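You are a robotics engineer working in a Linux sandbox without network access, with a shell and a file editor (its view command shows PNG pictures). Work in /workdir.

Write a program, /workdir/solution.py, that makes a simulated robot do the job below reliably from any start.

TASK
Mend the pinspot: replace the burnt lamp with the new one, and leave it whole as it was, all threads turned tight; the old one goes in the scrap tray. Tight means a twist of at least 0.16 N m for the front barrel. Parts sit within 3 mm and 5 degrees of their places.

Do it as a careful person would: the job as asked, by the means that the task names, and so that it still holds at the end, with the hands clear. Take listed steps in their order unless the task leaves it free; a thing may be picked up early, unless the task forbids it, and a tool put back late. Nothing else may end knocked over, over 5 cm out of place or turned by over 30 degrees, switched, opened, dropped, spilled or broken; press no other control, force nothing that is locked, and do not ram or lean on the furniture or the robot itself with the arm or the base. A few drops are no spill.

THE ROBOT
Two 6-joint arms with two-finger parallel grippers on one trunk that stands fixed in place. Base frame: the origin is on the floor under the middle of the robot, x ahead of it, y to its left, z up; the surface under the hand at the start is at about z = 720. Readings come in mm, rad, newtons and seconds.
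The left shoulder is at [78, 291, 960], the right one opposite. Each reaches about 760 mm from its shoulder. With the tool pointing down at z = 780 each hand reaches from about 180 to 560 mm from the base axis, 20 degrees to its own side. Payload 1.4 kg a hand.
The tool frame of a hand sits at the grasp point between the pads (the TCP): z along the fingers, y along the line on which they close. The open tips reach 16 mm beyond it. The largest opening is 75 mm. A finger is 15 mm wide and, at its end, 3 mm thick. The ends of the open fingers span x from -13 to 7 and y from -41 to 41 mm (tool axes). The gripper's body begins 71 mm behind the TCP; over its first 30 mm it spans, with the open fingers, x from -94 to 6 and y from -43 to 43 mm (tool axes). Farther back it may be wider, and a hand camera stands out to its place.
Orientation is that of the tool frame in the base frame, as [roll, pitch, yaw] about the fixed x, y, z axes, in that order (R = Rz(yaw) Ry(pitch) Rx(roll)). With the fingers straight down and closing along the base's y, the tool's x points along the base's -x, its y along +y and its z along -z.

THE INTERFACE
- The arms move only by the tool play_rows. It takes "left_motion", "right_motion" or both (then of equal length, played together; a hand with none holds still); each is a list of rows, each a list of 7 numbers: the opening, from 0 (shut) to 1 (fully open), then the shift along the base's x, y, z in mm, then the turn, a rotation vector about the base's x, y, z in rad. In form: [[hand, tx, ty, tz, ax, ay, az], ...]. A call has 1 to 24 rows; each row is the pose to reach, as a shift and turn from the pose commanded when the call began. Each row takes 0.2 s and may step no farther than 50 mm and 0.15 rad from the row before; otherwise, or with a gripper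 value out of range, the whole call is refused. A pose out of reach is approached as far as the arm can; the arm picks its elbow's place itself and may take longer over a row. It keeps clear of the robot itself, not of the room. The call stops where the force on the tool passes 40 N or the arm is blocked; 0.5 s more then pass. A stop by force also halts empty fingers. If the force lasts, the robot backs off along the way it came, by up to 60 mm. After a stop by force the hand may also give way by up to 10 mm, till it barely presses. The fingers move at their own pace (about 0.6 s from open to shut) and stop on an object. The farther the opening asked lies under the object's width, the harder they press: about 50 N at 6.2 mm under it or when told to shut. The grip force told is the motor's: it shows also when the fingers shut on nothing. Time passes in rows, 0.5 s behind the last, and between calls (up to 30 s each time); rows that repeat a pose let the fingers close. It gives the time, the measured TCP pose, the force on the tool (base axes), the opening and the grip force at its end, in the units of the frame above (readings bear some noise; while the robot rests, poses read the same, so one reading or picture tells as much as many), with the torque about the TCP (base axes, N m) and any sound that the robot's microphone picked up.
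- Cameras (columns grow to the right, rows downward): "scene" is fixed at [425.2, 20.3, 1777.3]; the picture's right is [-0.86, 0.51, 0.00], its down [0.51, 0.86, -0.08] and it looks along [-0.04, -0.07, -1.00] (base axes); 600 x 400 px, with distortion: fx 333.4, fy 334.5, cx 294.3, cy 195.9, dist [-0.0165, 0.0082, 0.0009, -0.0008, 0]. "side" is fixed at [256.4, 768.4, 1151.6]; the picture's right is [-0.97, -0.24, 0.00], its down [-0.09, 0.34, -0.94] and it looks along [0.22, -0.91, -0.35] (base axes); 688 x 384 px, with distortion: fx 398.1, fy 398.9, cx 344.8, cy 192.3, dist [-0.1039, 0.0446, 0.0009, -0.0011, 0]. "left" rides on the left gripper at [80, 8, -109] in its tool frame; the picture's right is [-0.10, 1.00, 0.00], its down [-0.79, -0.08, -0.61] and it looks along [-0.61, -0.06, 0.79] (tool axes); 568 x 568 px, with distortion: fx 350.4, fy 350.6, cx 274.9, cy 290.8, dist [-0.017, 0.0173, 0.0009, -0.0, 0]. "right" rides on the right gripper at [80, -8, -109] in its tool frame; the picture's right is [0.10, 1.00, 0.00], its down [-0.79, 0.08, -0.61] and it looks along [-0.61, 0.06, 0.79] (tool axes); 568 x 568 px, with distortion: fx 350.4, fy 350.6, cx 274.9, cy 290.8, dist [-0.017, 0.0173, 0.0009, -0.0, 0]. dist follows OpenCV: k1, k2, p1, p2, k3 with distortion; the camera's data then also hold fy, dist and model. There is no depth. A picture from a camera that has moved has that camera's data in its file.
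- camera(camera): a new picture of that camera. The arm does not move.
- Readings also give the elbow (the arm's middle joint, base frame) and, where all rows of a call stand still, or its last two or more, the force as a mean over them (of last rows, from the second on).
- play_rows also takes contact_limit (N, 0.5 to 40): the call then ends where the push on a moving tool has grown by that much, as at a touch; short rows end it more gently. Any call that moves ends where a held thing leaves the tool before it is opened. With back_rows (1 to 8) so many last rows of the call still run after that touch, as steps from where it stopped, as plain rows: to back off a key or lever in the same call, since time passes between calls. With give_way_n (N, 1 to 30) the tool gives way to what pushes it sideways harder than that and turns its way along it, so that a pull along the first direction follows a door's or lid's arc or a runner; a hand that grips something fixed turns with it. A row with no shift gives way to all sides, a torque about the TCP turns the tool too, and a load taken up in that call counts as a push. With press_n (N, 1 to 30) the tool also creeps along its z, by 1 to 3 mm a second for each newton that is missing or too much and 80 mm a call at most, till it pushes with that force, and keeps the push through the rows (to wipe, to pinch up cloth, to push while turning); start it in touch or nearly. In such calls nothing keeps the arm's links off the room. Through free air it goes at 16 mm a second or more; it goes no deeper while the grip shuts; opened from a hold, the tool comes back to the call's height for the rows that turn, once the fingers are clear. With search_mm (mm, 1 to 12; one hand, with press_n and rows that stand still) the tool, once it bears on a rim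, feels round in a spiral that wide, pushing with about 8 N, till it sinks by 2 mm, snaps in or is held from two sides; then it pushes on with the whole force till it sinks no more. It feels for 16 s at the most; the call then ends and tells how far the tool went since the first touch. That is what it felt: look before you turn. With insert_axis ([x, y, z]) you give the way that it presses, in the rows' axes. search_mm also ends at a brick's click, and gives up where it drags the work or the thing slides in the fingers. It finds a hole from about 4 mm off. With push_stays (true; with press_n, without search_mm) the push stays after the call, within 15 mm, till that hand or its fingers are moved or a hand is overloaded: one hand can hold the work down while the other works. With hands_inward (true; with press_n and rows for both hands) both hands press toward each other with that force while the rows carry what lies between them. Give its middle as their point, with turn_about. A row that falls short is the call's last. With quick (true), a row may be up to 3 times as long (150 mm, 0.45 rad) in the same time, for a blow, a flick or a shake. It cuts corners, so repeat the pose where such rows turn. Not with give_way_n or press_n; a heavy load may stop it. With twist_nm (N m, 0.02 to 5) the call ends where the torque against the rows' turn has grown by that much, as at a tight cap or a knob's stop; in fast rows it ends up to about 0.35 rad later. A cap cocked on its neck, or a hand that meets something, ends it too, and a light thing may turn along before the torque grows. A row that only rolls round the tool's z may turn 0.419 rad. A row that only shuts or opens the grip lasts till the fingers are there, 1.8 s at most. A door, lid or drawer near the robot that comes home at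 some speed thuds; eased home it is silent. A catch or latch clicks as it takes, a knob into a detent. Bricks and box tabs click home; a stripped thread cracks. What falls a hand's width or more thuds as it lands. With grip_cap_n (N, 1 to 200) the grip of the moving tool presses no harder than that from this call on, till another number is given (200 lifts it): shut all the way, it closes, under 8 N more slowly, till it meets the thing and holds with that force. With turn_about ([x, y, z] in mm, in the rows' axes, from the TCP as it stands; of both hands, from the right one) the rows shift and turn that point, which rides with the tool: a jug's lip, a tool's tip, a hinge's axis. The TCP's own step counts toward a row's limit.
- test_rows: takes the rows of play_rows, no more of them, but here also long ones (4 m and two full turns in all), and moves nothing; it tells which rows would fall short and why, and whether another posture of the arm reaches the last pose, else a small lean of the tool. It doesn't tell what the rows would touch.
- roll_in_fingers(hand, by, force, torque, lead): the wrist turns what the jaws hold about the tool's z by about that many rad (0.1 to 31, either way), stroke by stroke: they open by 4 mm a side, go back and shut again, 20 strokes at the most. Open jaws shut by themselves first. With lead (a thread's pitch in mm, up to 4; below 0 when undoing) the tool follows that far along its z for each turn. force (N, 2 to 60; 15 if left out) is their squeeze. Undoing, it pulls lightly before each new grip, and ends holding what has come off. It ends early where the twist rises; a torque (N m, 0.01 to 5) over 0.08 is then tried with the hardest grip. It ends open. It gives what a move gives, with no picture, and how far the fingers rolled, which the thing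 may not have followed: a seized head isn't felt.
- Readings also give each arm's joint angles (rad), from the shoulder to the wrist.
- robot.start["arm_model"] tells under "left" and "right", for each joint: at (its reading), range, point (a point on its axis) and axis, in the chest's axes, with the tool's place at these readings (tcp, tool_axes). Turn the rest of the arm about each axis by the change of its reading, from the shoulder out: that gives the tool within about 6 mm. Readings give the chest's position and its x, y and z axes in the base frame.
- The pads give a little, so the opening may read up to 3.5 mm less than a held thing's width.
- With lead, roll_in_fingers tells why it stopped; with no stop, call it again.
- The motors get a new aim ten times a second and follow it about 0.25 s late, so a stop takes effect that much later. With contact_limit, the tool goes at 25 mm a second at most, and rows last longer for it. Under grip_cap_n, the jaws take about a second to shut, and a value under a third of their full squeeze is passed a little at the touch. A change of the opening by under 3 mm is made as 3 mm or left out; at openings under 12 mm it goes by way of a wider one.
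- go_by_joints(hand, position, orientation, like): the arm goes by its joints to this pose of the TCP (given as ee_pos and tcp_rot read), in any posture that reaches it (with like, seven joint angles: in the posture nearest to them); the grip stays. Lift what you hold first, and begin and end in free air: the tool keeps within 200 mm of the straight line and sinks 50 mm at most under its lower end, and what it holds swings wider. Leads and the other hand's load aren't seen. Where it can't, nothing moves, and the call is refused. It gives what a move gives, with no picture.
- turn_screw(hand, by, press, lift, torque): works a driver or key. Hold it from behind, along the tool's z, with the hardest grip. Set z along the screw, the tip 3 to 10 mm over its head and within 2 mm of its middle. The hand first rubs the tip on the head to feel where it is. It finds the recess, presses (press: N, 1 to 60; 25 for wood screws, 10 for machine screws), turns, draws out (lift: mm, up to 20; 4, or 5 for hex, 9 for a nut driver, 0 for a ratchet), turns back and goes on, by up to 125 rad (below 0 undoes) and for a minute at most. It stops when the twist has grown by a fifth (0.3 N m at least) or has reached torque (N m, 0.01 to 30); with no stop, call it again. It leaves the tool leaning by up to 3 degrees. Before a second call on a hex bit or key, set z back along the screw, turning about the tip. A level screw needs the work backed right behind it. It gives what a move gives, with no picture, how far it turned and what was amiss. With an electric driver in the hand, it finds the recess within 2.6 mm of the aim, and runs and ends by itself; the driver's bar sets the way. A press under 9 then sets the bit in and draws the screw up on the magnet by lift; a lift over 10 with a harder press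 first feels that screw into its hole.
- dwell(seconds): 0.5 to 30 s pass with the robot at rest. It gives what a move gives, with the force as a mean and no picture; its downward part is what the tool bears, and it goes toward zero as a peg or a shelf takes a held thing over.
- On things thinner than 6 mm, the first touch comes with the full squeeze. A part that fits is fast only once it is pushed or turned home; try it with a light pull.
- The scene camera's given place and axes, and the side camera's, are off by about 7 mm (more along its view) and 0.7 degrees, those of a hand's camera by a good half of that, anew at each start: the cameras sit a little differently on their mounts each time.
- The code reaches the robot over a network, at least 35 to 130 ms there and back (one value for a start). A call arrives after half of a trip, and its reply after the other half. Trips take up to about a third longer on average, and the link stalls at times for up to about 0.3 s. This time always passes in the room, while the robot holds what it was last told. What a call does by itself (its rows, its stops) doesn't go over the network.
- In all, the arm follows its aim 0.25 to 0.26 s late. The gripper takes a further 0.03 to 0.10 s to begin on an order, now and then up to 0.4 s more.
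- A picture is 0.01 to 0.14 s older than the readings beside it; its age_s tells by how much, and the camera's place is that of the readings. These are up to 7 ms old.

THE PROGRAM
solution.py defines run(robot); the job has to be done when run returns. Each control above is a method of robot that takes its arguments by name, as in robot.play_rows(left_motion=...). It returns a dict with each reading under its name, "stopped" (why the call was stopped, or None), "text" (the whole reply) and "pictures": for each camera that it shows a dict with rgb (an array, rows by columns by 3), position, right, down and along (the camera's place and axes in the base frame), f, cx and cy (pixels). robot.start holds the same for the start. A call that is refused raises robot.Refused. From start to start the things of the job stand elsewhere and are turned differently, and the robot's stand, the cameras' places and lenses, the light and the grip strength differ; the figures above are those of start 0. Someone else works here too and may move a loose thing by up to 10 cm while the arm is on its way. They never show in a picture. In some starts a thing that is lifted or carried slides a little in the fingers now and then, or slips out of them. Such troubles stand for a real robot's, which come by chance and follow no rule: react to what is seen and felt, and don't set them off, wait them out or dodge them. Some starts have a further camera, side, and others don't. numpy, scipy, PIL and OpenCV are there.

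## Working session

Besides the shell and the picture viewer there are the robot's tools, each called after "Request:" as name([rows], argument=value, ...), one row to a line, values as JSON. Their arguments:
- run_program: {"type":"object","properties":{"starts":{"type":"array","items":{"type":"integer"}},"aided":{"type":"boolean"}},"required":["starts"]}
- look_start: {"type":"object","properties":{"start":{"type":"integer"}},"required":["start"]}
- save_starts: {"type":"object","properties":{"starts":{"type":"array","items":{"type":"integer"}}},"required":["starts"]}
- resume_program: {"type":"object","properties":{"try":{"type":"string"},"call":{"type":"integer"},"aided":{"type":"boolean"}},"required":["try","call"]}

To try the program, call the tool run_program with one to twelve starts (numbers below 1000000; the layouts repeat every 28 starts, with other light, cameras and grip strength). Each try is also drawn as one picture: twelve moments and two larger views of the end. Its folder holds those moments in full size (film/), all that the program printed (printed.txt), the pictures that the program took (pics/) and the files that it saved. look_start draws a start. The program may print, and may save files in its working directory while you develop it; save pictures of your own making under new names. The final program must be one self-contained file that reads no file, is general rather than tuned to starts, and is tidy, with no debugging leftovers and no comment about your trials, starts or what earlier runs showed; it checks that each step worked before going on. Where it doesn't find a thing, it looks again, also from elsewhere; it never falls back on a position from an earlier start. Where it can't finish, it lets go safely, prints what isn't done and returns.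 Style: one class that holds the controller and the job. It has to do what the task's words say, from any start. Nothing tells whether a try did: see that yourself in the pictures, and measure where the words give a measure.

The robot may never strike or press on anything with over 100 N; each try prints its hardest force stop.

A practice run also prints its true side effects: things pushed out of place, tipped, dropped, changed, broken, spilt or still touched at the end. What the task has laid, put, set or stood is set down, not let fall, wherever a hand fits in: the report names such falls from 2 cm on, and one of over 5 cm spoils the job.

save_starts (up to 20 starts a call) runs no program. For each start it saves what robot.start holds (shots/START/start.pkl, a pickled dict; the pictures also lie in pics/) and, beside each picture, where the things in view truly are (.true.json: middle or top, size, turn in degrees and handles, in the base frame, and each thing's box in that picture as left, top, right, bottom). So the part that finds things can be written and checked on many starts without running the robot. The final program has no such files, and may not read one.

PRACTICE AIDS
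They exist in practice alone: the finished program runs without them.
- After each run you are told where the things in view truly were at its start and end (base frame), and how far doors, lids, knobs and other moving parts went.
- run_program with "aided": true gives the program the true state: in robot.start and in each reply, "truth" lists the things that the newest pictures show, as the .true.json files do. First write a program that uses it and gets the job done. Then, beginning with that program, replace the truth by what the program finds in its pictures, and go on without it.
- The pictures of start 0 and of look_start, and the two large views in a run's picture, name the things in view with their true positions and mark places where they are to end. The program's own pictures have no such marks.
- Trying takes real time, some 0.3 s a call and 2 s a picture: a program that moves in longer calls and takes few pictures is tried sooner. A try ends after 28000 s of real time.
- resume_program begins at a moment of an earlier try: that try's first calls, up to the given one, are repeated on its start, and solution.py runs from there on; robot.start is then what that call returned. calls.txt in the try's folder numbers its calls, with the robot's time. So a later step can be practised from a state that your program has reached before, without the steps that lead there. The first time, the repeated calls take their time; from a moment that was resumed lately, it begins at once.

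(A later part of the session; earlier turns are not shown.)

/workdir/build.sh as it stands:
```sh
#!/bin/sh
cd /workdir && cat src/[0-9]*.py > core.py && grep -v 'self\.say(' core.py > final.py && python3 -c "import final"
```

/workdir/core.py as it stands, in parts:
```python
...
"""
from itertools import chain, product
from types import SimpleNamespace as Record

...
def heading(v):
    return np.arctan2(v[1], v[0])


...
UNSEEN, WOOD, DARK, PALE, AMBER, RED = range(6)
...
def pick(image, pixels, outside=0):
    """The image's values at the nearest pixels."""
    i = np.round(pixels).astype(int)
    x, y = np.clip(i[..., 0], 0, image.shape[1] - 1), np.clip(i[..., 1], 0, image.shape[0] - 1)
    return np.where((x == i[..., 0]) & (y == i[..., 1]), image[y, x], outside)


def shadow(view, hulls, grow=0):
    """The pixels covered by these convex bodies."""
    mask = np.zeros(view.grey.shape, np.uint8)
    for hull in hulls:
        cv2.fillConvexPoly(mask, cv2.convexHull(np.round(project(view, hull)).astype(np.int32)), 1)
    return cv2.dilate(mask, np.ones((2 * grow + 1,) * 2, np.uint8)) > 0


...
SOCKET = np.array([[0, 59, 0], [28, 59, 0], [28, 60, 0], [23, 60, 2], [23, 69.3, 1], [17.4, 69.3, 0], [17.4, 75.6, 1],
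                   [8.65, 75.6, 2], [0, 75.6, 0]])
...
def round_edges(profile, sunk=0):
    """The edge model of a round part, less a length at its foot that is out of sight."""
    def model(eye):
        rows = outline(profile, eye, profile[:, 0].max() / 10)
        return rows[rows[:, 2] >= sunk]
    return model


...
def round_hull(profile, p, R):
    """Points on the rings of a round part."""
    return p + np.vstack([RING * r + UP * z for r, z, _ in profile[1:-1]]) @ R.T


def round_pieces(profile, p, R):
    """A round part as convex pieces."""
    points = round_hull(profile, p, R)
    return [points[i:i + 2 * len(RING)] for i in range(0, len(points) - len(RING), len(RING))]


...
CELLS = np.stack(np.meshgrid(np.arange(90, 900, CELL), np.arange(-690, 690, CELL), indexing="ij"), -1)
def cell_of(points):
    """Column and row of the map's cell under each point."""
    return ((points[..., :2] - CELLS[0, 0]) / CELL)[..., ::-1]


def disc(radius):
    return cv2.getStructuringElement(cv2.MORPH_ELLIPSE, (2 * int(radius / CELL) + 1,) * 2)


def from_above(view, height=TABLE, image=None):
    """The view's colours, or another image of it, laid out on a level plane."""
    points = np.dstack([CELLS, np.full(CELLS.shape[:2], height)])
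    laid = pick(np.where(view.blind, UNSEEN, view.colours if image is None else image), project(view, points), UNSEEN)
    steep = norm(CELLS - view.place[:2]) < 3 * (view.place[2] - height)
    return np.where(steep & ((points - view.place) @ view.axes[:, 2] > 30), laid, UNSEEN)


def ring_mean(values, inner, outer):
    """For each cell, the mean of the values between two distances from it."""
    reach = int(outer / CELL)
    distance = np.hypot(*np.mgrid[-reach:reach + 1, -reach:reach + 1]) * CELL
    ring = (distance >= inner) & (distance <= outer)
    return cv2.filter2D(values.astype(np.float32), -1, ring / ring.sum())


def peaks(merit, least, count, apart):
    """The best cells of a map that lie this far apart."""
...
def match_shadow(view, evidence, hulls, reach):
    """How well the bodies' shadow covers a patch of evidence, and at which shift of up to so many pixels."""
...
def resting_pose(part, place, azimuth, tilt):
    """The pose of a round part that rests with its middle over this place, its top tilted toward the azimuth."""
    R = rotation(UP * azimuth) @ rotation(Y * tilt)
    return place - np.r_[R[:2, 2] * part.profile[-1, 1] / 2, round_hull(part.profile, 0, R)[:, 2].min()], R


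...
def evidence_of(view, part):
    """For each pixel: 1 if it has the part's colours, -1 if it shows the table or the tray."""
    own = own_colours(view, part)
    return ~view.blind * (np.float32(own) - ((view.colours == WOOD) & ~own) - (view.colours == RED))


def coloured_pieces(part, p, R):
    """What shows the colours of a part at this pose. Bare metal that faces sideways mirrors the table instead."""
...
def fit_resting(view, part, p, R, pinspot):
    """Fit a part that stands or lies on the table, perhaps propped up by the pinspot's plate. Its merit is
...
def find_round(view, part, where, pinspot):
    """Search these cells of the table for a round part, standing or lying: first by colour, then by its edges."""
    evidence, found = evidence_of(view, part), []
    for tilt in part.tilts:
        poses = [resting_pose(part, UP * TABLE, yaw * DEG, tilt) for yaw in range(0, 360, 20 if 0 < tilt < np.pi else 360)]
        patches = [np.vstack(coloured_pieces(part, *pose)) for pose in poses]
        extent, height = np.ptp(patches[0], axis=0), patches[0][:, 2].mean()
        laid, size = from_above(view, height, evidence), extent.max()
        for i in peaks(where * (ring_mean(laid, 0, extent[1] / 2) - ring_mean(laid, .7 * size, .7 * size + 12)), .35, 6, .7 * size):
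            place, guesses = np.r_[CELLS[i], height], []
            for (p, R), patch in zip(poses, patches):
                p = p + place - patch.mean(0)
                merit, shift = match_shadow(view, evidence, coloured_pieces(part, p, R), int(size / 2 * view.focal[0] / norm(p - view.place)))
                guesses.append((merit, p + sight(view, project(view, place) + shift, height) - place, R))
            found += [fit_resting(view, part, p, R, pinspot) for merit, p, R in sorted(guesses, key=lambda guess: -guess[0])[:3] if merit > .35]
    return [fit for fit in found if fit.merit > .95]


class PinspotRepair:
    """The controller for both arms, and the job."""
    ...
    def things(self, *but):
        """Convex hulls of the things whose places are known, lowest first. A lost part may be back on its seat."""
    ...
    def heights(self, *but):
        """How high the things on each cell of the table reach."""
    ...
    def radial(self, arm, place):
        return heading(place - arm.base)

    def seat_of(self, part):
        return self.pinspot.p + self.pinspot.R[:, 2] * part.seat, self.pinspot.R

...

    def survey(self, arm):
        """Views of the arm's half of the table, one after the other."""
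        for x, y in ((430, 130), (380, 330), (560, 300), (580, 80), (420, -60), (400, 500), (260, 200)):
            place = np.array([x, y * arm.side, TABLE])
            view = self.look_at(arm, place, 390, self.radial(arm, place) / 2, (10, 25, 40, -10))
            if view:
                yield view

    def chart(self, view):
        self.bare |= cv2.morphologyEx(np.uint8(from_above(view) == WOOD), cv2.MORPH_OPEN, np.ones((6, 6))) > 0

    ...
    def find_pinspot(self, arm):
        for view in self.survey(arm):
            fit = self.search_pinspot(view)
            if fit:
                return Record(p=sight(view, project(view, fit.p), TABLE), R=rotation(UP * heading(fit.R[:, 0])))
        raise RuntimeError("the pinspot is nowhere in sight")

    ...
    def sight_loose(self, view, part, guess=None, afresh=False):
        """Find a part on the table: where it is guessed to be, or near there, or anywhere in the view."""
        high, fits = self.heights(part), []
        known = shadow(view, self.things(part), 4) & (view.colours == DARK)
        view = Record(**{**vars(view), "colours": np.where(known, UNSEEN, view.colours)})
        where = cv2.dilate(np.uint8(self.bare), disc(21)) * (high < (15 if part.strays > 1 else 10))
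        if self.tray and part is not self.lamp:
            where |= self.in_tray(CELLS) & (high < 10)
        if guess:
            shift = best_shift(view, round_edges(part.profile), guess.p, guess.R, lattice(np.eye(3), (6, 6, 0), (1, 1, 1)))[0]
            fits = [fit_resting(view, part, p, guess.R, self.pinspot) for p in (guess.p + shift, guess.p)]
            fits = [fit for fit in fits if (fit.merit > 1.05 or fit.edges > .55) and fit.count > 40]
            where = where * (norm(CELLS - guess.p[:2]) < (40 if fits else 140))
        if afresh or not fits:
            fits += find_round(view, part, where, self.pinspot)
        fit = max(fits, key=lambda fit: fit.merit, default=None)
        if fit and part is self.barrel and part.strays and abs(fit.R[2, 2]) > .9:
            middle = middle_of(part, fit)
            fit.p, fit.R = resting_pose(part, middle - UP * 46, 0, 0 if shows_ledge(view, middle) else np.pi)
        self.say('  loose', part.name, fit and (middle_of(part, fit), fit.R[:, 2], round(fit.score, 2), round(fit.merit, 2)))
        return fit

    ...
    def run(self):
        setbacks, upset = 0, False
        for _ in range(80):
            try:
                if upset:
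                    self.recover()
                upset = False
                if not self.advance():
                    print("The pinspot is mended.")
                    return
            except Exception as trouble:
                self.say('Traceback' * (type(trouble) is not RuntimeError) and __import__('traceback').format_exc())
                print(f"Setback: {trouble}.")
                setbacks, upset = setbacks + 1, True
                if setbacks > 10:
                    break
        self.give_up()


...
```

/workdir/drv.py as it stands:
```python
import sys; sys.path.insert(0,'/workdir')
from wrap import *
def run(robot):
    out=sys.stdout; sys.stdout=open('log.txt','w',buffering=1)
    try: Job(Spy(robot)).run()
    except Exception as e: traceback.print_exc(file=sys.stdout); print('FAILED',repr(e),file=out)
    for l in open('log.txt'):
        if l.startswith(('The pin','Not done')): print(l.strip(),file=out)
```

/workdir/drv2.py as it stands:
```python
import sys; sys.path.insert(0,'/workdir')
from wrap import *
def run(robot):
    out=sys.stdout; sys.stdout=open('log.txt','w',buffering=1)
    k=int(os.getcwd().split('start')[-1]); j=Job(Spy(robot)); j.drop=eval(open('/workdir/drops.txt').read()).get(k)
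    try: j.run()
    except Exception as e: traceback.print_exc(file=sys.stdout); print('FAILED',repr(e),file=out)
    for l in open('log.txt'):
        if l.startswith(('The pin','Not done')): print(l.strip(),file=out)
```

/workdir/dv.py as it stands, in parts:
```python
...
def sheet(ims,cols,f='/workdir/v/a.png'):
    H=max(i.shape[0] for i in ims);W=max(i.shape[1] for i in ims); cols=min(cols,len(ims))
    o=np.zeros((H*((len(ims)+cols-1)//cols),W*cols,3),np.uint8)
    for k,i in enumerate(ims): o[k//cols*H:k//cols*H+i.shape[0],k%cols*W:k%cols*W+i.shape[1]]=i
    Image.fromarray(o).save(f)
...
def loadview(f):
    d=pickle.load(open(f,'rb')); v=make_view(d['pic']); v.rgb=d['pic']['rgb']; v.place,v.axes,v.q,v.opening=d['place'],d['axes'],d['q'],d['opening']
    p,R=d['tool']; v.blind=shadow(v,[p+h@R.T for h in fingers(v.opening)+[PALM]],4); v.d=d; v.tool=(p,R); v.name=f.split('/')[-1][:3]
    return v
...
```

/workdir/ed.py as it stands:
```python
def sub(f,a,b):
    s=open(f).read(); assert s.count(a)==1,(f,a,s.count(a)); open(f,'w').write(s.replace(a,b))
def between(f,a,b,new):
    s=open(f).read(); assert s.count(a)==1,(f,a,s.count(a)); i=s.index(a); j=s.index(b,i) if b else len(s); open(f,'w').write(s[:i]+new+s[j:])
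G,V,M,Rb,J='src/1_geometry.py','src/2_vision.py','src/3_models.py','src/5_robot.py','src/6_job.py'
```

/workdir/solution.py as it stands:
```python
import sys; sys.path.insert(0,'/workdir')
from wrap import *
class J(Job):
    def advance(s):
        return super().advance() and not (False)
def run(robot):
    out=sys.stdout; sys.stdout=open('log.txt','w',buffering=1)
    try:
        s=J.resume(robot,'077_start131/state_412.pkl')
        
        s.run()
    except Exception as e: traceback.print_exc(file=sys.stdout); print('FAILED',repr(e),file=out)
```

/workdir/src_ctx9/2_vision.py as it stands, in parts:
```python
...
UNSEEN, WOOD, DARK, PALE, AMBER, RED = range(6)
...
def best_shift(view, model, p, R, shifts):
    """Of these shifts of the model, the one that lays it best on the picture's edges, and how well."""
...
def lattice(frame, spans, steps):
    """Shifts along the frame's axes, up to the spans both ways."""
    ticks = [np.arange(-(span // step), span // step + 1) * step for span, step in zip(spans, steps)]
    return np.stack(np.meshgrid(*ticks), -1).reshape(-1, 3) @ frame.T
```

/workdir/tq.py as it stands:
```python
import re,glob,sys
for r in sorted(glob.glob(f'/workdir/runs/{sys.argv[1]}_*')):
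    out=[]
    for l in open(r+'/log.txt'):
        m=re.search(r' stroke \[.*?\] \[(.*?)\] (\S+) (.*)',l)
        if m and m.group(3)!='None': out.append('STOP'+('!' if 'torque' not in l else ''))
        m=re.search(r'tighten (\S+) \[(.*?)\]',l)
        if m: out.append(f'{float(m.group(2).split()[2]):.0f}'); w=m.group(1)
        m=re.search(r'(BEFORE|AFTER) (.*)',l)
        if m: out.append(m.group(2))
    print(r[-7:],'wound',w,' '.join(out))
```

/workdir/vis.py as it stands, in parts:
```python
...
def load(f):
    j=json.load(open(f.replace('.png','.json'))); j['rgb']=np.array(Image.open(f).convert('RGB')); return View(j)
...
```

View /workdir/v/a.png

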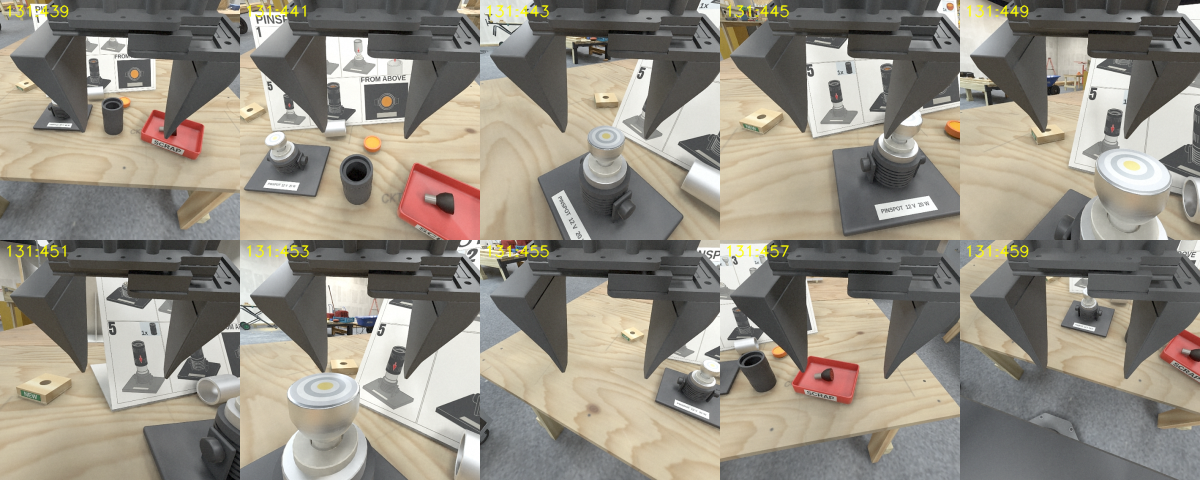

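```bash
cd /workdir; python3 - <<'E'
from ed import *
sub(J,"""        known = shadow(view, self.things(part), 4) & (view.colours == DARK)
""","""        top = round_pieces(SOCKET, self.pinspot.p, self.pinspot.R) + [round_hull(on.profile, *self.seat_of(on)) for on in self.fitted]
        known = shadow(view, self.things(part), 4) & (view.colours == DARK) | shadow(view, top, 4)
""")
sub(J,"        if afresh or not fits:\n","        if afresh or all(fit.edges < .5 for fit in fits):\n")
sub(J,"""        for view in self.survey(arm):
            self.chart(view)
            guess""","""        for view in self.survey(arm, (0, .5, -.5)[(part.strays - 1) // 2 % 3]):
            self.chart(view)
            guess""")
sub(Rb,"def survey(self, arm):","def survey(self, arm, turn=0):")
sub(Rb,"self.radial(arm, place) / 2, (10, 25, 40, -10))","self.radial(arm, place) / 2 + turn, (10, 25, 40, -10))")
sub(J,"if setbacks > 10:","if setbacks > 15:")
sub(J,"for _ in range(80):","for _ in range(100):")
E
./build.sh
cat > t83.py <<'E'
import pickle,sys
from dv import *
from core import *
np.set_printoptions(precision=1,suppress=True,linewidth=200)
r,st,name,guess=sys.argv[1:5]
d=pickle.load(open(f'runs/{r}/state_{st}.pkl','rb'))[1]; s=PinspotRepair.__new__(PinspotRepair); s.__dict__.update(d); part=getattr(s,name)
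s.say=lambda *a: print(n,*a[2:])
if guess=='0': part.pose=None; part.strays=2
for n in sys.argv[5:]:
    v=loadview(f'runs/{r}/views/{n}.pkl'); s.chart(v); s.sight_loose(v,part,part.pose)
E
python3 t83.py 078_start131 430 tube 0 437 439 441 443 445 447 449 451 453 457 465 467 477 479 | sed 's/array//g; s/np.float64//';  python3 t83.py 078_start131 430 lens 1 430 669| sed 's/array//g; s/np.float64//'; python3 t83.py 076_start131 337 tube 1 339| sed 's/array//g; s/np.float64//'
```

```text
437 None
439 None
441 None
443 None
445 None
447 (([619.4, -45.1, 744.1]), ([-0.2,  1. ,  0. ]), 0.53, (1.01))
449 None
451 None
453 None
457 None
465 None
467 (([595.3, -24.2, 742.1]), ([-0.2,  1. , -0. ]), 0.61, (1.01))
477 (([ 605. , -198.7,  740.5]), ([ 0.2, -1. , -0. ]), 0.7, (1.11))
479 None
430 (([ 573.8, -306. ,  729.6]), ([0., 0., 1.]), 0.77, (1.74))
669 (([ 574.2, -305.4,  729. ]), ([-0., -0.,  1.]), 0.79, (1.75))
339 (([ 573.5, -212. ,  741.7]), ([ 0.5,  0.9, -0. ]), 0.63, (0.94))
```

```bash
cd /workdir; cat > t84.py <<'E'
import pickle,sys
from dv import *
from core import *
np.set_printoptions(precision=2,suppress=True,linewidth=200)
r='078_start131'
d=pickle.load(open(f'runs/{r}/state_430.pkl','rb'))[1]; s=PinspotRepair.__new__(PinspotRepair); s.__dict__.update(d); part=s.tube; part.pose=None
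p,R=resting_pose(part,np.array([612,-201,720.]),heading(np.array([-.2,1,0])),np.pi/2)
ims=[]
for n in (437,439,441,443,451,457,465,477):
    v=loadview(f'runs/{r}/views/{n}.pkl'); s.chart(v)
    f=fit_resting(v,part,p,R,s.pinspot); ev=evidence_of(v,part)
    high=s.heights(part); where = cv2.dilate(np.uint8(s.bare), disc(21)) * (high < 15)
    laid=from_above(v,742.7,ev); m=ring_mean(laid,0,22)-ring_mean(laid,.7*55,.7*55+12)
    c=cell_of(p+R[:,2]*27)
    print(n,round(f.edges,2),round(match_shadow(v,ev,coloured_pieces(part,f.p,f.R),0)[0],2),'high',pick(high,c),'where',pick(where,c),'pre',pick(m,c), [CELLS[i].round().tolist() for i in peaks(where*m,.35,6,38)])
    if n in(441,451,457,477): ims.append(cv2.resize(np.uint8(np.dstack([127+127*ev]*3)),(300,300))[::-1,::-1])
sheet(ims,4)
E
python3 t84.py; grep -n -A14 "^def make_view" src/2_vision.py | cut -d- -f2- | head -30
```

```text
437 0.65 0.07 high 0.0 where 1 pre 0.15297225 [[543.0, -117.0], [600.0, -42.0], [612.0, 465.0], [660.0, -351.0], [624.0, -165.0], [252.0, 57.0]]
439 0.69 0.21 high 0.0 where 1 pre 0.95751965 [[228.0, -495.0], [621.0, -210.0], [663.0, -408.0], [438.0, -132.0], [636.0, -270.0], [252.0, -525.0]]
441 0.7 0.35 high 0.0 where 1 pre 1.1526651 [[618.0, -204.0], [558.0, -54.0], [648.0, -264.0], [531.0, -96.0], [756.0, 63.0], [690.0, 15.0]]
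443 0.51 0.39 high 0.0 where 1 pre 0.70398855 [[558.0, -42.0], [621.0, -183.0], [807.0, 102.0], [624.0, -129.0], [699.0, 27.0], [747.0, 63.0]]
451 0.66 0.25 high 0.0 where 1 pre 0.1573016 [[603.0, -27.0], [636.0, -240.0], [618.0, -159.0], [615.0, -102.0], [633.0, -201.0], [522.0, -69.0]]
457 0.69 0.21 high 0.0 where 1 pre 0.92663044 [[663.0, -414.0], [615.0, -222.0], [609.0, -150.0], [255.0, -573.0], [243.0, -459.0], [432.0, -294.0]]
465 0.0 0.0 high 0.0 where 1 pre 1.110223e-16 [[594.0, -12.0], [714.0, 18.0], [438.0, -108.0], [258.0, -6.0], [498.0, 216.0], [441.0, -147.0]]
477 0.61 0.48 high 0.0 where 1 pre 0.9312055 [[543.0, -210.0], [609.0, -21.0], [609.0, -177.0], [615.0, -222.0], [663.0, -345.0], [648.0, -261.0]]
26:def make_view(picture, wood=.4):
    rgb = cv2.GaussianBlur(np.asarray(picture["rgb"], np.float32), (0, 0), .6)
    warmth = cv2.GaussianBlur(rgb[..., 0] - rgb[..., 2], (0, 0), .6)
    axes = np.array([picture["right"], picture["down"], picture["along"]], float).T
    colours, wood = sort_colours(rgb, wood)
    return Record(grey=rgb.mean(2), warmth=warmth, colours=colours, wood=wood, blind=np.zeros(rgb.shape[:2], bool),
                  place=np.array(picture["position"], float), axes=Rotation.from_matrix(axes).as_matrix(),
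                  focal=np.array([picture["f"], picture.get("fy", picture["f"])]),
                  centre=np.array([picture["cx"], picture["cy"]]),
                  dist=np.array(picture.get("dist", [0] * 5), float))


def project(view, points):
    local = (points - view.place) @ view.axes
    depth = np.maximum(local[..., 2], 1e-3)
```

View /workdir/v/a.png

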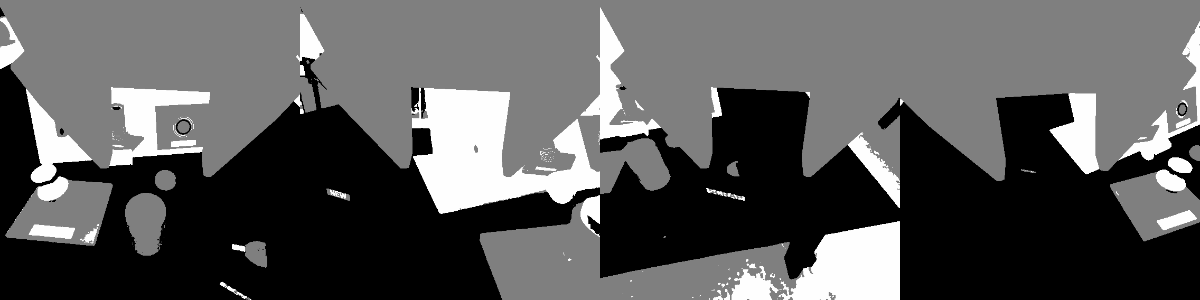

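```bash
cd /workdir; grep -n -A14 "^def best_shift" src/2_vision.py | cut -d- -f2-; python3 - <<'E'
from ed import *
sub(M,"""    evidence, found = evidence_of(view, part), []
""","""    evidence, model, found = evidence_of(view, part), round_edges(part.profile), []
""")
sub(M,"""            place, guesses = np.r_[CELLS[i], height], []
""","""            place, guesses, outlines = np.r_[CELLS[i], height], [], []
""")
sub(M,"""height) - place, R))
""","""height) - place, R))
                if PALE in part.colours:  # before a white board, only its edges tell where it is
                    shift, score = best_shift(view, model, p, R, lattice(np.eye(3), (14, 14, 0), (2, 2, 1)))
                    outlines.append((score, p + shift, R))
""")
sub(M,"""            found += [fit_resting(view, part, p, R, pinspot) for merit, p, R in sorted(guesses, key=lambda guess: -guess[0])[:3] if merit > .35]
""","""            guesses = [guess for guess in nlargest(3, guesses, itemgetter(0)) if guess[0] > .35] + nlargest(2, outlines, itemgetter(0))
            found += [fit_resting(view, part, p, R, pinspot) for _, p, R in guesses]
""")
sub(G,"from itertools import chain, product\n","from heapq import nlargest\nfrom itertools import chain, product\nfrom operator import itemgetter\n")
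E
./build.sh; time python3 t83.py 078_start131 430 tube 0 437 439 441 443 445 447 449 451 453 457 465 467 477 479 597 599 601 603 | sed 's/array//g; s/np.float64//'
```

```text
177:def best_shift(view, model, p, R, shifts):
    """Of these shifts of the model, the one that lays it best on the picture's edges, and how well."""
    points, _, normals, kinds = image_edges(view, model, p, R)
    if len(points) < 10:
        return np.zeros(3), 0.0
    keep = slice(None, None, 1 + len(points) // 100)
    soft = cv2.GaussianBlur(np.log(view.grey + 15), (0, 0), 2)
    gy, gx = np.where(view.blind, 0, np.gradient(soft))
    pixels = project(view, points[keep] + shifts[:, None])
    step = pick(gx, pixels) * normals[keep, 0] + pick(gy, pixels) * normals[keep, 1]
    merit = np.clip(np.where(kinds[keep] == ANY, abs(step), step * kinds[keep]), -.02, .1).mean(1)
    return shifts[merit.argmax()], merit.max()


def lattice(frame, spans, steps):
437 None
439 None
441 (([ 610.6, -201.7,  740.9]), ([ 0.2, -1. ,  0. ]), 0.66, (1.0))
443 None
445 None
447 (([618. , -45.4, 745.1]), ([ 0.2, -1. , -0. ]), 0.55, (1.03))
449 None
451 None
453 None
457 None
465 None
467 (([595.1, -24. , 742.3]), ([-0.2,  1. , -0. ]), 0.61, (1.02))
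477 (([ 605. , -198.7,  740.5]), ([ 0.2, -1. , -0. ]), 0.7, (1.11))
479 None
597 (([ 625.5, -201.9,  740.9]), ([-0.2,  1. ,  0. ]), 0.55, (0.95))
599 (([ 612.1, -200.2,  740.8]), ([ 0.2, -1. ,  0. ]), 0.84, (1.29))
601 (([ 612.2, -200.7,  740.8]), ([-0.2,  1. ,  0. ]), 0.76, (1.1))
603 (([ 612.3, -200.8,  740.2]), ([-0.2,  1. , -0. ]), 0.68, (1.22))
real	0m55.280s
user	0m48.066s
sys	0m7.072s
```

```bash
cd /workdir; cp drv.py solution.py
```

```text
(no output)
```

Request:
run_program(starts=[131,133,137,110,113,99,80,6130,61,57,63,86], aided=true)

```text
start 131: the program ran to its end; ended at 911 s after 451 calls; force stops 0; side effects: none; picture: runs/079_start131/film.png
truly, at the start (base frame, mm): amber filter lens middle [505.0, -120.0, 848.0], turned -90.0 degrees; new lamp middle [439.0, 115.0, 734.0], turned -162.0 degrees; front barrel middle [505.0, -120.0, 826.0], turned -90.0 degrees; scrap tray top [448.0, -441.0, 724.0], turned -113.0 degrees; pinspot body middle [505.0, -120.0, 758.0], turned -90.0 degrees; scrap tray middle [448.0, -441.0, 736.0], turned -113.0 degrees
truly, at the end (base frame, mm): lens tube middle [505.0, -121.0, 817.0], turned -83.0 degrees; amber filter lens middle [505.0, -121.0, 848.0], turned -81.0 degrees; new lamp middle [505.0, -120.0, 804.0], turned 97.0 degrees; front barrel middle [505.0, -120.0, 826.0], turned -72.0 degrees; burnt lamp middle [453.0, -440.0, 738.0], turned 150.0 degrees; scrap tray top [448.0, -441.0, 724.0], turned -113.0 degrees; scrap tray middle [448.0, -441.0, 736.0], turned -113.0 degrees; pinspot body middle [505.0, -120.0, 758.0], turned -90.0 degrees
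The pinspot is mended.

start 133: the program ran to its end; ended at 1033 s after 500 calls; force stops 0; side effects: none; picture: runs/079_start133/film.png
truly, at the start (base frame, mm): amber filter lens middle [505.0, 30.0, 848.0], turned -90.0 degrees; new lamp middle [406.0, 195.0, 734.0], turned -162.0 degrees; front barrel middle [505.0, 30.0, 826.0], turned -90.0 degrees; scrap tray top [467.0, -158.0, 724.0], turned -114.0 degrees; scrap tray middle [467.0, -158.0, 736.0], turned -114.0 degrees; pinspot body middle [505.0, 30.0, 758.0], turned -90.0 degrees
truly, at the end (base frame, mm): lens tube middle [506.0, 30.0, 817.0], turned -99.0 degrees; amber filter lens middle [506.0, 30.0, 848.0], turned -87.0 degrees; new lamp middle [505.0, 30.0, 804.0], turned -168.0 degrees; front barrel middle [505.0, 30.0, 826.0], turned 11.0 degrees; burnt lamp middle [467.0, -180.0, 738.0], turned -34.0 degrees; scrap tray top [467.0, -158.0, 724.0], turned -114.0 degrees; scrap tray middle [467.0, -158.0, 736.0], turned -114.0 degrees
The pinspot is mended.

start 137: the program ran to its end; ended at 950 s after 467 calls; force stops 0; side effects: none; picture: runs/079_start137/film.png
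truly, at the start (base frame, mm): amber filter lens middle [405.0, 130.0, 848.0], turned -90.0 degrees; new lamp middle [508.0, 222.0, 733.0], turned 129.0 degrees; front barrel middle [405.0, 130.0, 826.0], turned -90.0 degrees; scrap tray top [307.0, -166.0, 724.0], turned -77.0 degrees; pinspot body middle [405.0, 130.0, 758.0], turned -90.0 degrees; scrap tray middle [307.0, -166.0, 736.0], turned -77.0 degrees; lamp block middle [412.0, 415.0, 729.0], turned -87.0 degrees
truly, at the end (base frame, mm): lens tube middle [405.0, 131.0, 817.0], turned -80.0 degrees; amber filter lens middle [405.0, 131.0, 848.0], turned -81.0 degrees; new lamp middle [405.0, 130.0, 804.0], turned 156.0 degrees; front barrel middle [405.0, 130.0, 826.0], turned -133.0 degrees; burnt lamp middle [307.0, -177.0, 738.0], turned -37.0 degrees; scrap tray top [307.0, -166.0, 724.0], turned -77.0 degrees; lamp block middle [412.0, 415.0, 729.0], turned -87.0 degrees; scrap tray middle [307.0, -166.0, 736.0], turned -77.0 degrees; pinspot body middle [405.0, 130.0, 758.0], turned -90.0 degrees
The pinspot is mended.

start 110: the program ran to its end; ended at 919 s after 437 calls; force stops 0; side effects: none; picture: runs/079_start110/film.png
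truly, at the start (base frame, mm): amber filter lens middle [455.0, 30.0, 848.0], turned -90.0 degrees; new lamp middle [409.0, 187.0, 734.0], turned -151.0 degrees; front barrel middle [455.0, 30.0, 826.0], turned -90.0 degrees; scrap tray top [437.0, -250.0, 724.0], turned -93.0 degrees; scrap tray middle [437.0, -250.0, 736.0], turned -93.0 degrees; pinspot body middle [455.0, 30.0, 758.0], turned -90.0 degrees; lamp block middle [626.0, 285.0, 729.0], turned -118.0 degrees; pinspot leaflet middle [703.0, -58.0, 853.0], turned -99.0 degrees
truly, at the end (base frame, mm): lens tube middle [454.0, 30.0, 817.0], turned -90.0 degrees; amber filter lens middle [454.0, 30.0, 848.0], turned -92.0 degrees; new lamp middle [455.0, 30.0, 804.0], turned 118.0 degrees; front barrel middle [455.0, 30.0, 826.0], turned -36.0 degrees; burnt lamp middle [437.0, -262.0, 738.0], turned -49.0 degrees; scrap tray top [437.0, -250.0, 724.0], turned -93.0 degrees; scrap tray middle [437.0, -250.0, 736.0], turned -93.0 degrees
The pinspot is mended.

start 113: the program ran to its end; ended at 946 s after 462 calls; force stops 0; side effects: none; picture: runs/079_start113/film.png
truly, at the start (base frame, mm): amber filter lens middle [455.0, -20.0, 848.0], turned -90.0 degrees; new lamp middle [438.0, 264.0, 733.0], turned 97.0 degrees; front barrel middle [455.0, -20.0, 826.0], turned -90.0 degrees; scrap tray top [390.0, -321.0, 724.0], turned -61.0 degrees; lamp block middle [398.0, 225.0, 729.0], turned -118.0 degrees; pinspot body middle [455.0, -20.0, 758.0], turned -90.0 degrees; scrap tray middle [390.0, -321.0, 736.0], turned -61.0 degrees; pinspot leaflet middle [679.0, -52.0, 853.0], turned -94.0 degrees
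truly, at the end (base frame, mm): amber filter lens middle [455.0, -20.0, 848.0], turned -92.0 degrees; new lamp middle [455.0, -20.0, 804.0], turned 131.0 degrees; front barrel middle [455.0, -20.0, 826.0], turned -69.0 degrees; burnt lamp middle [384.0, -328.0, 738.0], turned -88.0 degrees; scrap tray top [390.0, -321.0, 724.0], turned -61.0 degrees; scrap tray middle [390.0, -321.0, 736.0], turned -61.0 degrees; lamp block middle [398.0, 225.0, 729.0], turned -118.0 degrees
The pinspot is mended.

start 99: the program ran to its end; ended at 983 s after 467 calls; force stops 0; side effects: none; picture: runs/079_start99/film.png
truly, at the start (base frame, mm): amber filter lens middle [505.0, 30.0, 848.0], turned -90.0 degrees; new lamp middle [525.0, 167.0, 734.0], turned 132.0 degrees; front barrel middle [505.0, 30.0, 826.0], turned -90.0 degrees; scrap tray top [471.0, -205.0, 724.0], turned -105.0 degrees; scrap tray middle [471.0, -205.0, 736.0], turned -105.0 degrees; pinspot body middle [505.0, 30.0, 758.0], turned -90.0 degrees
truly, at the end (base frame, mm): lens tube middle [505.0, 29.0, 817.0], turned -94.0 degrees; amber filter lens middle [505.0, 29.0, 848.0], turned -92.0 degrees; new lamp middle [505.0, 30.0, 804.0], turned 106.0 degrees; front barrel middle [505.0, 30.0, 826.0], turned -65.0 degrees; burnt lamp middle [466.0, -216.0, 737.0], turned -72.0 degrees; scrap tray top [471.0, -205.0, 724.0], turned -105.0 degrees; scrap tray middle [471.0, -205.0, 736.0], turned -105.0 degrees
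The pinspot is mended.

start 80: the program ran to its end; ended at 856 s after 421 calls; force stops 0; side effects: none; picture: runs/079_start80/film.png
truly, at the start (base frame, mm): amber filter lens middle [405.0, 80.0, 848.0], turned -90.0 degrees; new lamp middle [411.0, 362.0, 733.0], turned -139.0 degrees; front barrel middle [405.0, 80.0, 826.0], turned -90.0 degrees; scrap tray top [453.0, -183.0, 724.0], turned -83.0 degrees; lamp block middle [387.0, 281.0, 729.0], turned -83.0 degrees; pinspot body middle [405.0, 80.0, 758.0], turned -90.0 degrees; scrap tray middle [453.0, -183.0, 736.0], turned -83.0 degrees; pinspot leaflet middle [617.0, 201.0, 853.0], turned -85.0 degrees
truly, at the end (base frame, mm): lens tube middle [405.0, 80.0, 817.0], turned -90.0 degrees; amber filter lens middle [405.0, 81.0, 848.0], turned -101.0 degrees; new lamp middle [405.0, 80.0, 804.0], turned 139.0 degrees; front barrel middle [405.0, 80.0, 826.0], turned -160.0 degrees; burnt lamp middle [451.0, -194.0, 738.0], turned -52.0 degrees; scrap tray top [453.0, -183.0, 724.0], turned -83.0 degrees; lamp block middle [387.0, 281.0, 729.0], turned -83.0 degrees; scrap tray middle [453.0, -183.0, 736.0], turned -83.0 degrees; pinspot body middle [405.0, 80.0, 758.0], turned -90.0 degrees; pinspot leaflet middle [617.0, 201.0, 853.0], turned -85.0 degrees
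The pinspot is mended.

start 6130: the program ran to its end; ended at 1024 s after 517 calls; force stops 0; side effects: none; picture: runs/079_start6130/film.png
truly, at the start (base frame, mm): amber filter lens middle [455.0, 30.0, 848.0], turned -90.0 degrees; new lamp middle [409.0, 187.0, 734.0], turned -151.0 degrees; front barrel middle [455.0, 30.0, 826.0], turned -90.0 degrees; scrap tray top [437.0, -250.0, 724.0], turned -93.0 degrees; pinspot body middle [455.0, 30.0, 758.0], turned -90.0 degrees; scrap tray middle [437.0, -250.0, 736.0], turned -93.0 degrees; lamp block middle [626.0, 285.0, 729.0], turned -118.0 degrees; pinspot leaflet middle [703.0, -58.0, 853.0], turned -99.0 degrees
truly, at the end (base frame, mm): lens tube middle [454.0, 29.0, 817.0], turned -87.0 degrees; amber filter lens middle [454.0, 30.0, 848.0], turned -82.0 degrees; new lamp middle [455.0, 30.0, 804.0], turned 97.0 degrees; front barrel middle [455.0, 30.0, 826.0], turned -34.0 degrees; burnt lamp middle [437.0, -261.0, 738.0], turned -49.0 degrees; scrap tray top [437.0, -250.0, 724.0], turned -93.0 degrees; scrap tray middle [437.0, -250.0, 736.0], turned -93.0 degrees
The pinspot is mended.

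start 61: the program ran to its end; ended at 1004 s after 482 calls; force stops 0; side effects: none; picture: runs/079_start61/film.png
truly, at the start (base frame, mm): amber filter lens middle [505.0, 30.0, 848.0], turned -90.0 degrees; new lamp middle [447.0, 225.0, 733.0], turned 120.0 degrees; front barrel middle [505.0, 30.0, 826.0], turned -90.0 degrees; scrap tray top [445.0, -190.0, 724.0], turned -113.0 degrees; scrap tray middle [445.0, -190.0, 736.0], turned -113.0 degrees; pinspot body middle [505.0, 30.0, 758.0], turned -90.0 degrees; lamp block middle [516.0, 350.0, 729.0], turned -121.0 degrees
truly, at the end (base frame, mm): lens tube middle [505.0, 31.0, 817.0], turned -97.0 degrees; amber filter lens middle [504.0, 31.0, 848.0], turned -98.0 degrees; new lamp middle [505.0, 30.0, 804.0], turned 143.0 degrees; front barrel middle [505.0, 30.0, 826.0], turned -127.0 degrees; burnt lamp middle [445.0, -172.0, 737.0], turned 147.0 degrees; scrap tray top [445.0, -190.0, 724.0], turned -113.0 degrees; lamp block middle [516.0, 350.0, 729.0], turned -121.0 degrees; scrap tray middle [445.0, -190.0, 736.0], turned -113.0 degrees
The pinspot is mended.

start 57: the program ran to its end; ended at 1001 s after 506 calls; force stops 0; side effects: none; picture: runs/079_start57/film.png
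truly, at the start (base frame, mm): amber filter lens middle [455.0, -20.0, 848.0], turned -90.0 degrees; new lamp middle [438.0, 264.0, 733.0], turned 97.0 degrees; front barrel middle [455.0, -20.0, 826.0], turned -90.0 degrees; scrap tray top [390.0, -321.0, 724.0], turned -61.0 degrees; lamp block middle [398.0, 225.0, 729.0], turned -118.0 degrees; pinspot body middle [455.0, -20.0, 758.0], turned -90.0 degrees; scrap tray middle [390.0, -321.0, 736.0], turned -61.0 degrees; pinspot leaflet middle [679.0, -52.0, 853.0], turned -94.0 degrees
truly, at the end (base frame, mm): amber filter lens middle [455.0, -21.0, 848.0], turned -98.0 degrees; new lamp middle [455.0, -20.0, 804.0], turned 117.0 degrees; front barrel middle [455.0, -20.0, 826.0], turned -68.0 degrees; burnt lamp middle [385.0, -320.0, 738.0], turned -147.0 degrees; scrap tray top [390.0, -321.0, 724.0], turned -61.0 degrees; scrap tray middle [390.0, -321.0, 736.0], turned -61.0 degrees; lamp block middle [392.0, 220.0, 729.0], turned -118.0 degrees
The pinspot is mended.

start 63: the program ran to its end; ended at 971 s after 476 calls; force stops 0; side effects: none; picture: runs/079_start63/film.png
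truly, at the start (base frame, mm): amber filter lens middle [505.0, 30.0, 848.0], turned -90.0 degrees; new lamp middle [495.0, 205.0, 734.0], turned -145.0 degrees; front barrel middle [505.0, 30.0, 826.0], turned -90.0 degrees; scrap tray top [400.0, -177.0, 724.0], turned -86.0 degrees; scrap tray middle [400.0, -177.0, 736.0], turned -86.0 degrees; pinspot body middle [505.0, 30.0, 758.0], turned -90.0 degrees; lamp block middle [517.0, 294.0, 729.0], turned -99.0 degrees
truly, at the end (base frame, mm): lens tube middle [505.0, 31.0, 817.0], turned -98.0 degrees; amber filter lens middle [505.0, 31.0, 848.0], turned -96.0 degrees; new lamp middle [505.0, 30.0, 804.0], turned 122.0 degrees; front barrel middle [505.0, 30.0, 826.0], turned -132.0 degrees; burnt lamp middle [399.0, -170.0, 738.0], turned 179.0 degrees; scrap tray top [400.0, -177.0, 724.0], turned -86.0 degrees; scrap tray middle [400.0, -177.0, 736.0], turned -86.0 degrees; lamp block middle [517.0, 294.0, 729.0], turned -99.0 degrees
The pinspot is mended.

start 86: the program ran to its end; ended at 956 s after 470 calls; force stops 0; side effects: none; picture: runs/079_start86/film.png
truly, at the start (base frame, mm): amber filter lens middle [455.0, -20.0, 848.0], turned -90.0 degrees; new lamp middle [523.0, 154.0, 734.0], turned 116.0 degrees; front barrel middle [455.0, -20.0, 826.0], turned -90.0 degrees; scrap tray top [459.0, -298.0, 724.0], turned -62.0 degrees; lamp block middle [383.0, 156.0, 729.0], turned -62.0 degrees; pinspot body middle [455.0, -20.0, 758.0], turned -90.0 degrees; scrap tray middle [459.0, -298.0, 736.0], turned -62.0 degrees
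truly, at the end (base frame, mm): lens tube middle [454.0, -20.0, 817.0], turned -95.0 degrees; amber filter lens middle [454.0, -20.0, 848.0], turned -93.0 degrees; new lamp middle [455.0, -20.0, 804.0], turned 130.0 degrees; front barrel middle [455.0, -20.0, 826.0], turned -74.0 degrees; burnt lamp middle [464.0, -304.0, 738.0], turned 156.0 degrees; scrap tray top [458.0, -298.0, 724.0], turned -62.0 degrees; scrap tray middle [458.0, -298.0, 736.0], turned -62.0 degrees; lamp block middle [383.0, 156.0, 729.0], turned -62.0 degrees
The pinspot is mended.
```

```bash
cd /workdir; cp -r src src_ctx10; for r in runs/079_*; do echo "${r##*start}: $(grep -E 'Setback|Traceback' $r/log.txt | cut -c10-70 | tr '\n' ' ') $(grep -c SLID $r/log.txt)"; done; python3 tq.py 079 | sed -E 's/( -?[0-9]+)+( -?[0-9]+ -?[0-9]+ \[)/ ..\2/' | cut -c1-150; echo "{141:('stack',0,.5),142:('stack',0,.85),143:('stack',1,.3),144:('stack',1,.7),145:('stack',1,.9),146:('stack',0,.3),147:('barrel',0,.5),148:('barrel',1,.7),149:('stack',1,.5),150:('stack',0,.6),151:('lamp',0,.6),152:('burnt',1,.4)}" > drops.txt; cp drv2.py solution.py
```

```text
110:  0
113:  1
131:  0
133: the right arm was stopped in row 9 (right hand): the held thi  1
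137:  1
57: the fingers did not close on the new lamp. the fingers did not close on the new lamp.  1
61:  0
6130: the left arm does not reach [436.  27. 855.].  1
63:  0
80:  2
86:  0
99:  2
tart110 wound 1108 [455.0, 30.0, 832.0] -35.0 -90.0 .. 42 57 [455.0, 30.0, 826.0] -36.0 -90.0
tart113 wound 1088 [454.0, -18.0, 836.0] -70.0 -90.0 .. 34 49 [455.0, -20.0, 826.0] -69.0 -90.0
tart131 wound 1091 [505.0, -120.0, 832.0] -71.0 -90.0 .. 41 56 [505.0, -120.0, 826.0] -72.0 -90.0
tart133 wound 1099 [507.0, 29.0, 836.0] 16.0 -90.0 .. 29 66 [505.0, 30.0, 826.0] 11.0 -90.0
tart137 wound 1081 [406.0, 132.0, 836.0] -133.0 -90.0 .. 39 49 [405.0, 130.0, 826.0] -133.0 -90.0
start57 wound 1101 [455.0, -20.0, 832.0] -68.0 -90.0 .. 35 55 [455.0, -20.0, 826.0] -68.0 -90.0
start61 wound 1121 [507.0, 32.0, 836.0] -127.0 -90.0 .. 44 53 [505.0, 30.0, 826.0] -127.0 -90.0
art6130 wound 1097 [455.0, 30.0, 832.0] -34.0 -90.0 .. 29 59 [455.0, 30.0, 826.0] -34.0 -90.0
start63 wound 1096 [507.0, 32.0, 836.0] -131.0 -90.0 .. 44 60 [505.0, 30.0, 826.0] -132.0 -90.0
start80 wound 1085 [405.0, 80.0, 832.0] -160.0 -90.0 .. 24 61 [405.0, 80.0, 826.0] -160.0 -90.0
start86 wound 1086 [455.0, -20.0, 832.0] -73.0 -90.0 .. 29 57 [455.0, -20.0, 826.0] -74.0 -90.0
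start99 wound 1104 [505.0, 30.0, 832.0] -65.0 -90.0 .. 48 55 [505.0, 30.0, 826.0] -65.0 -90.0
```

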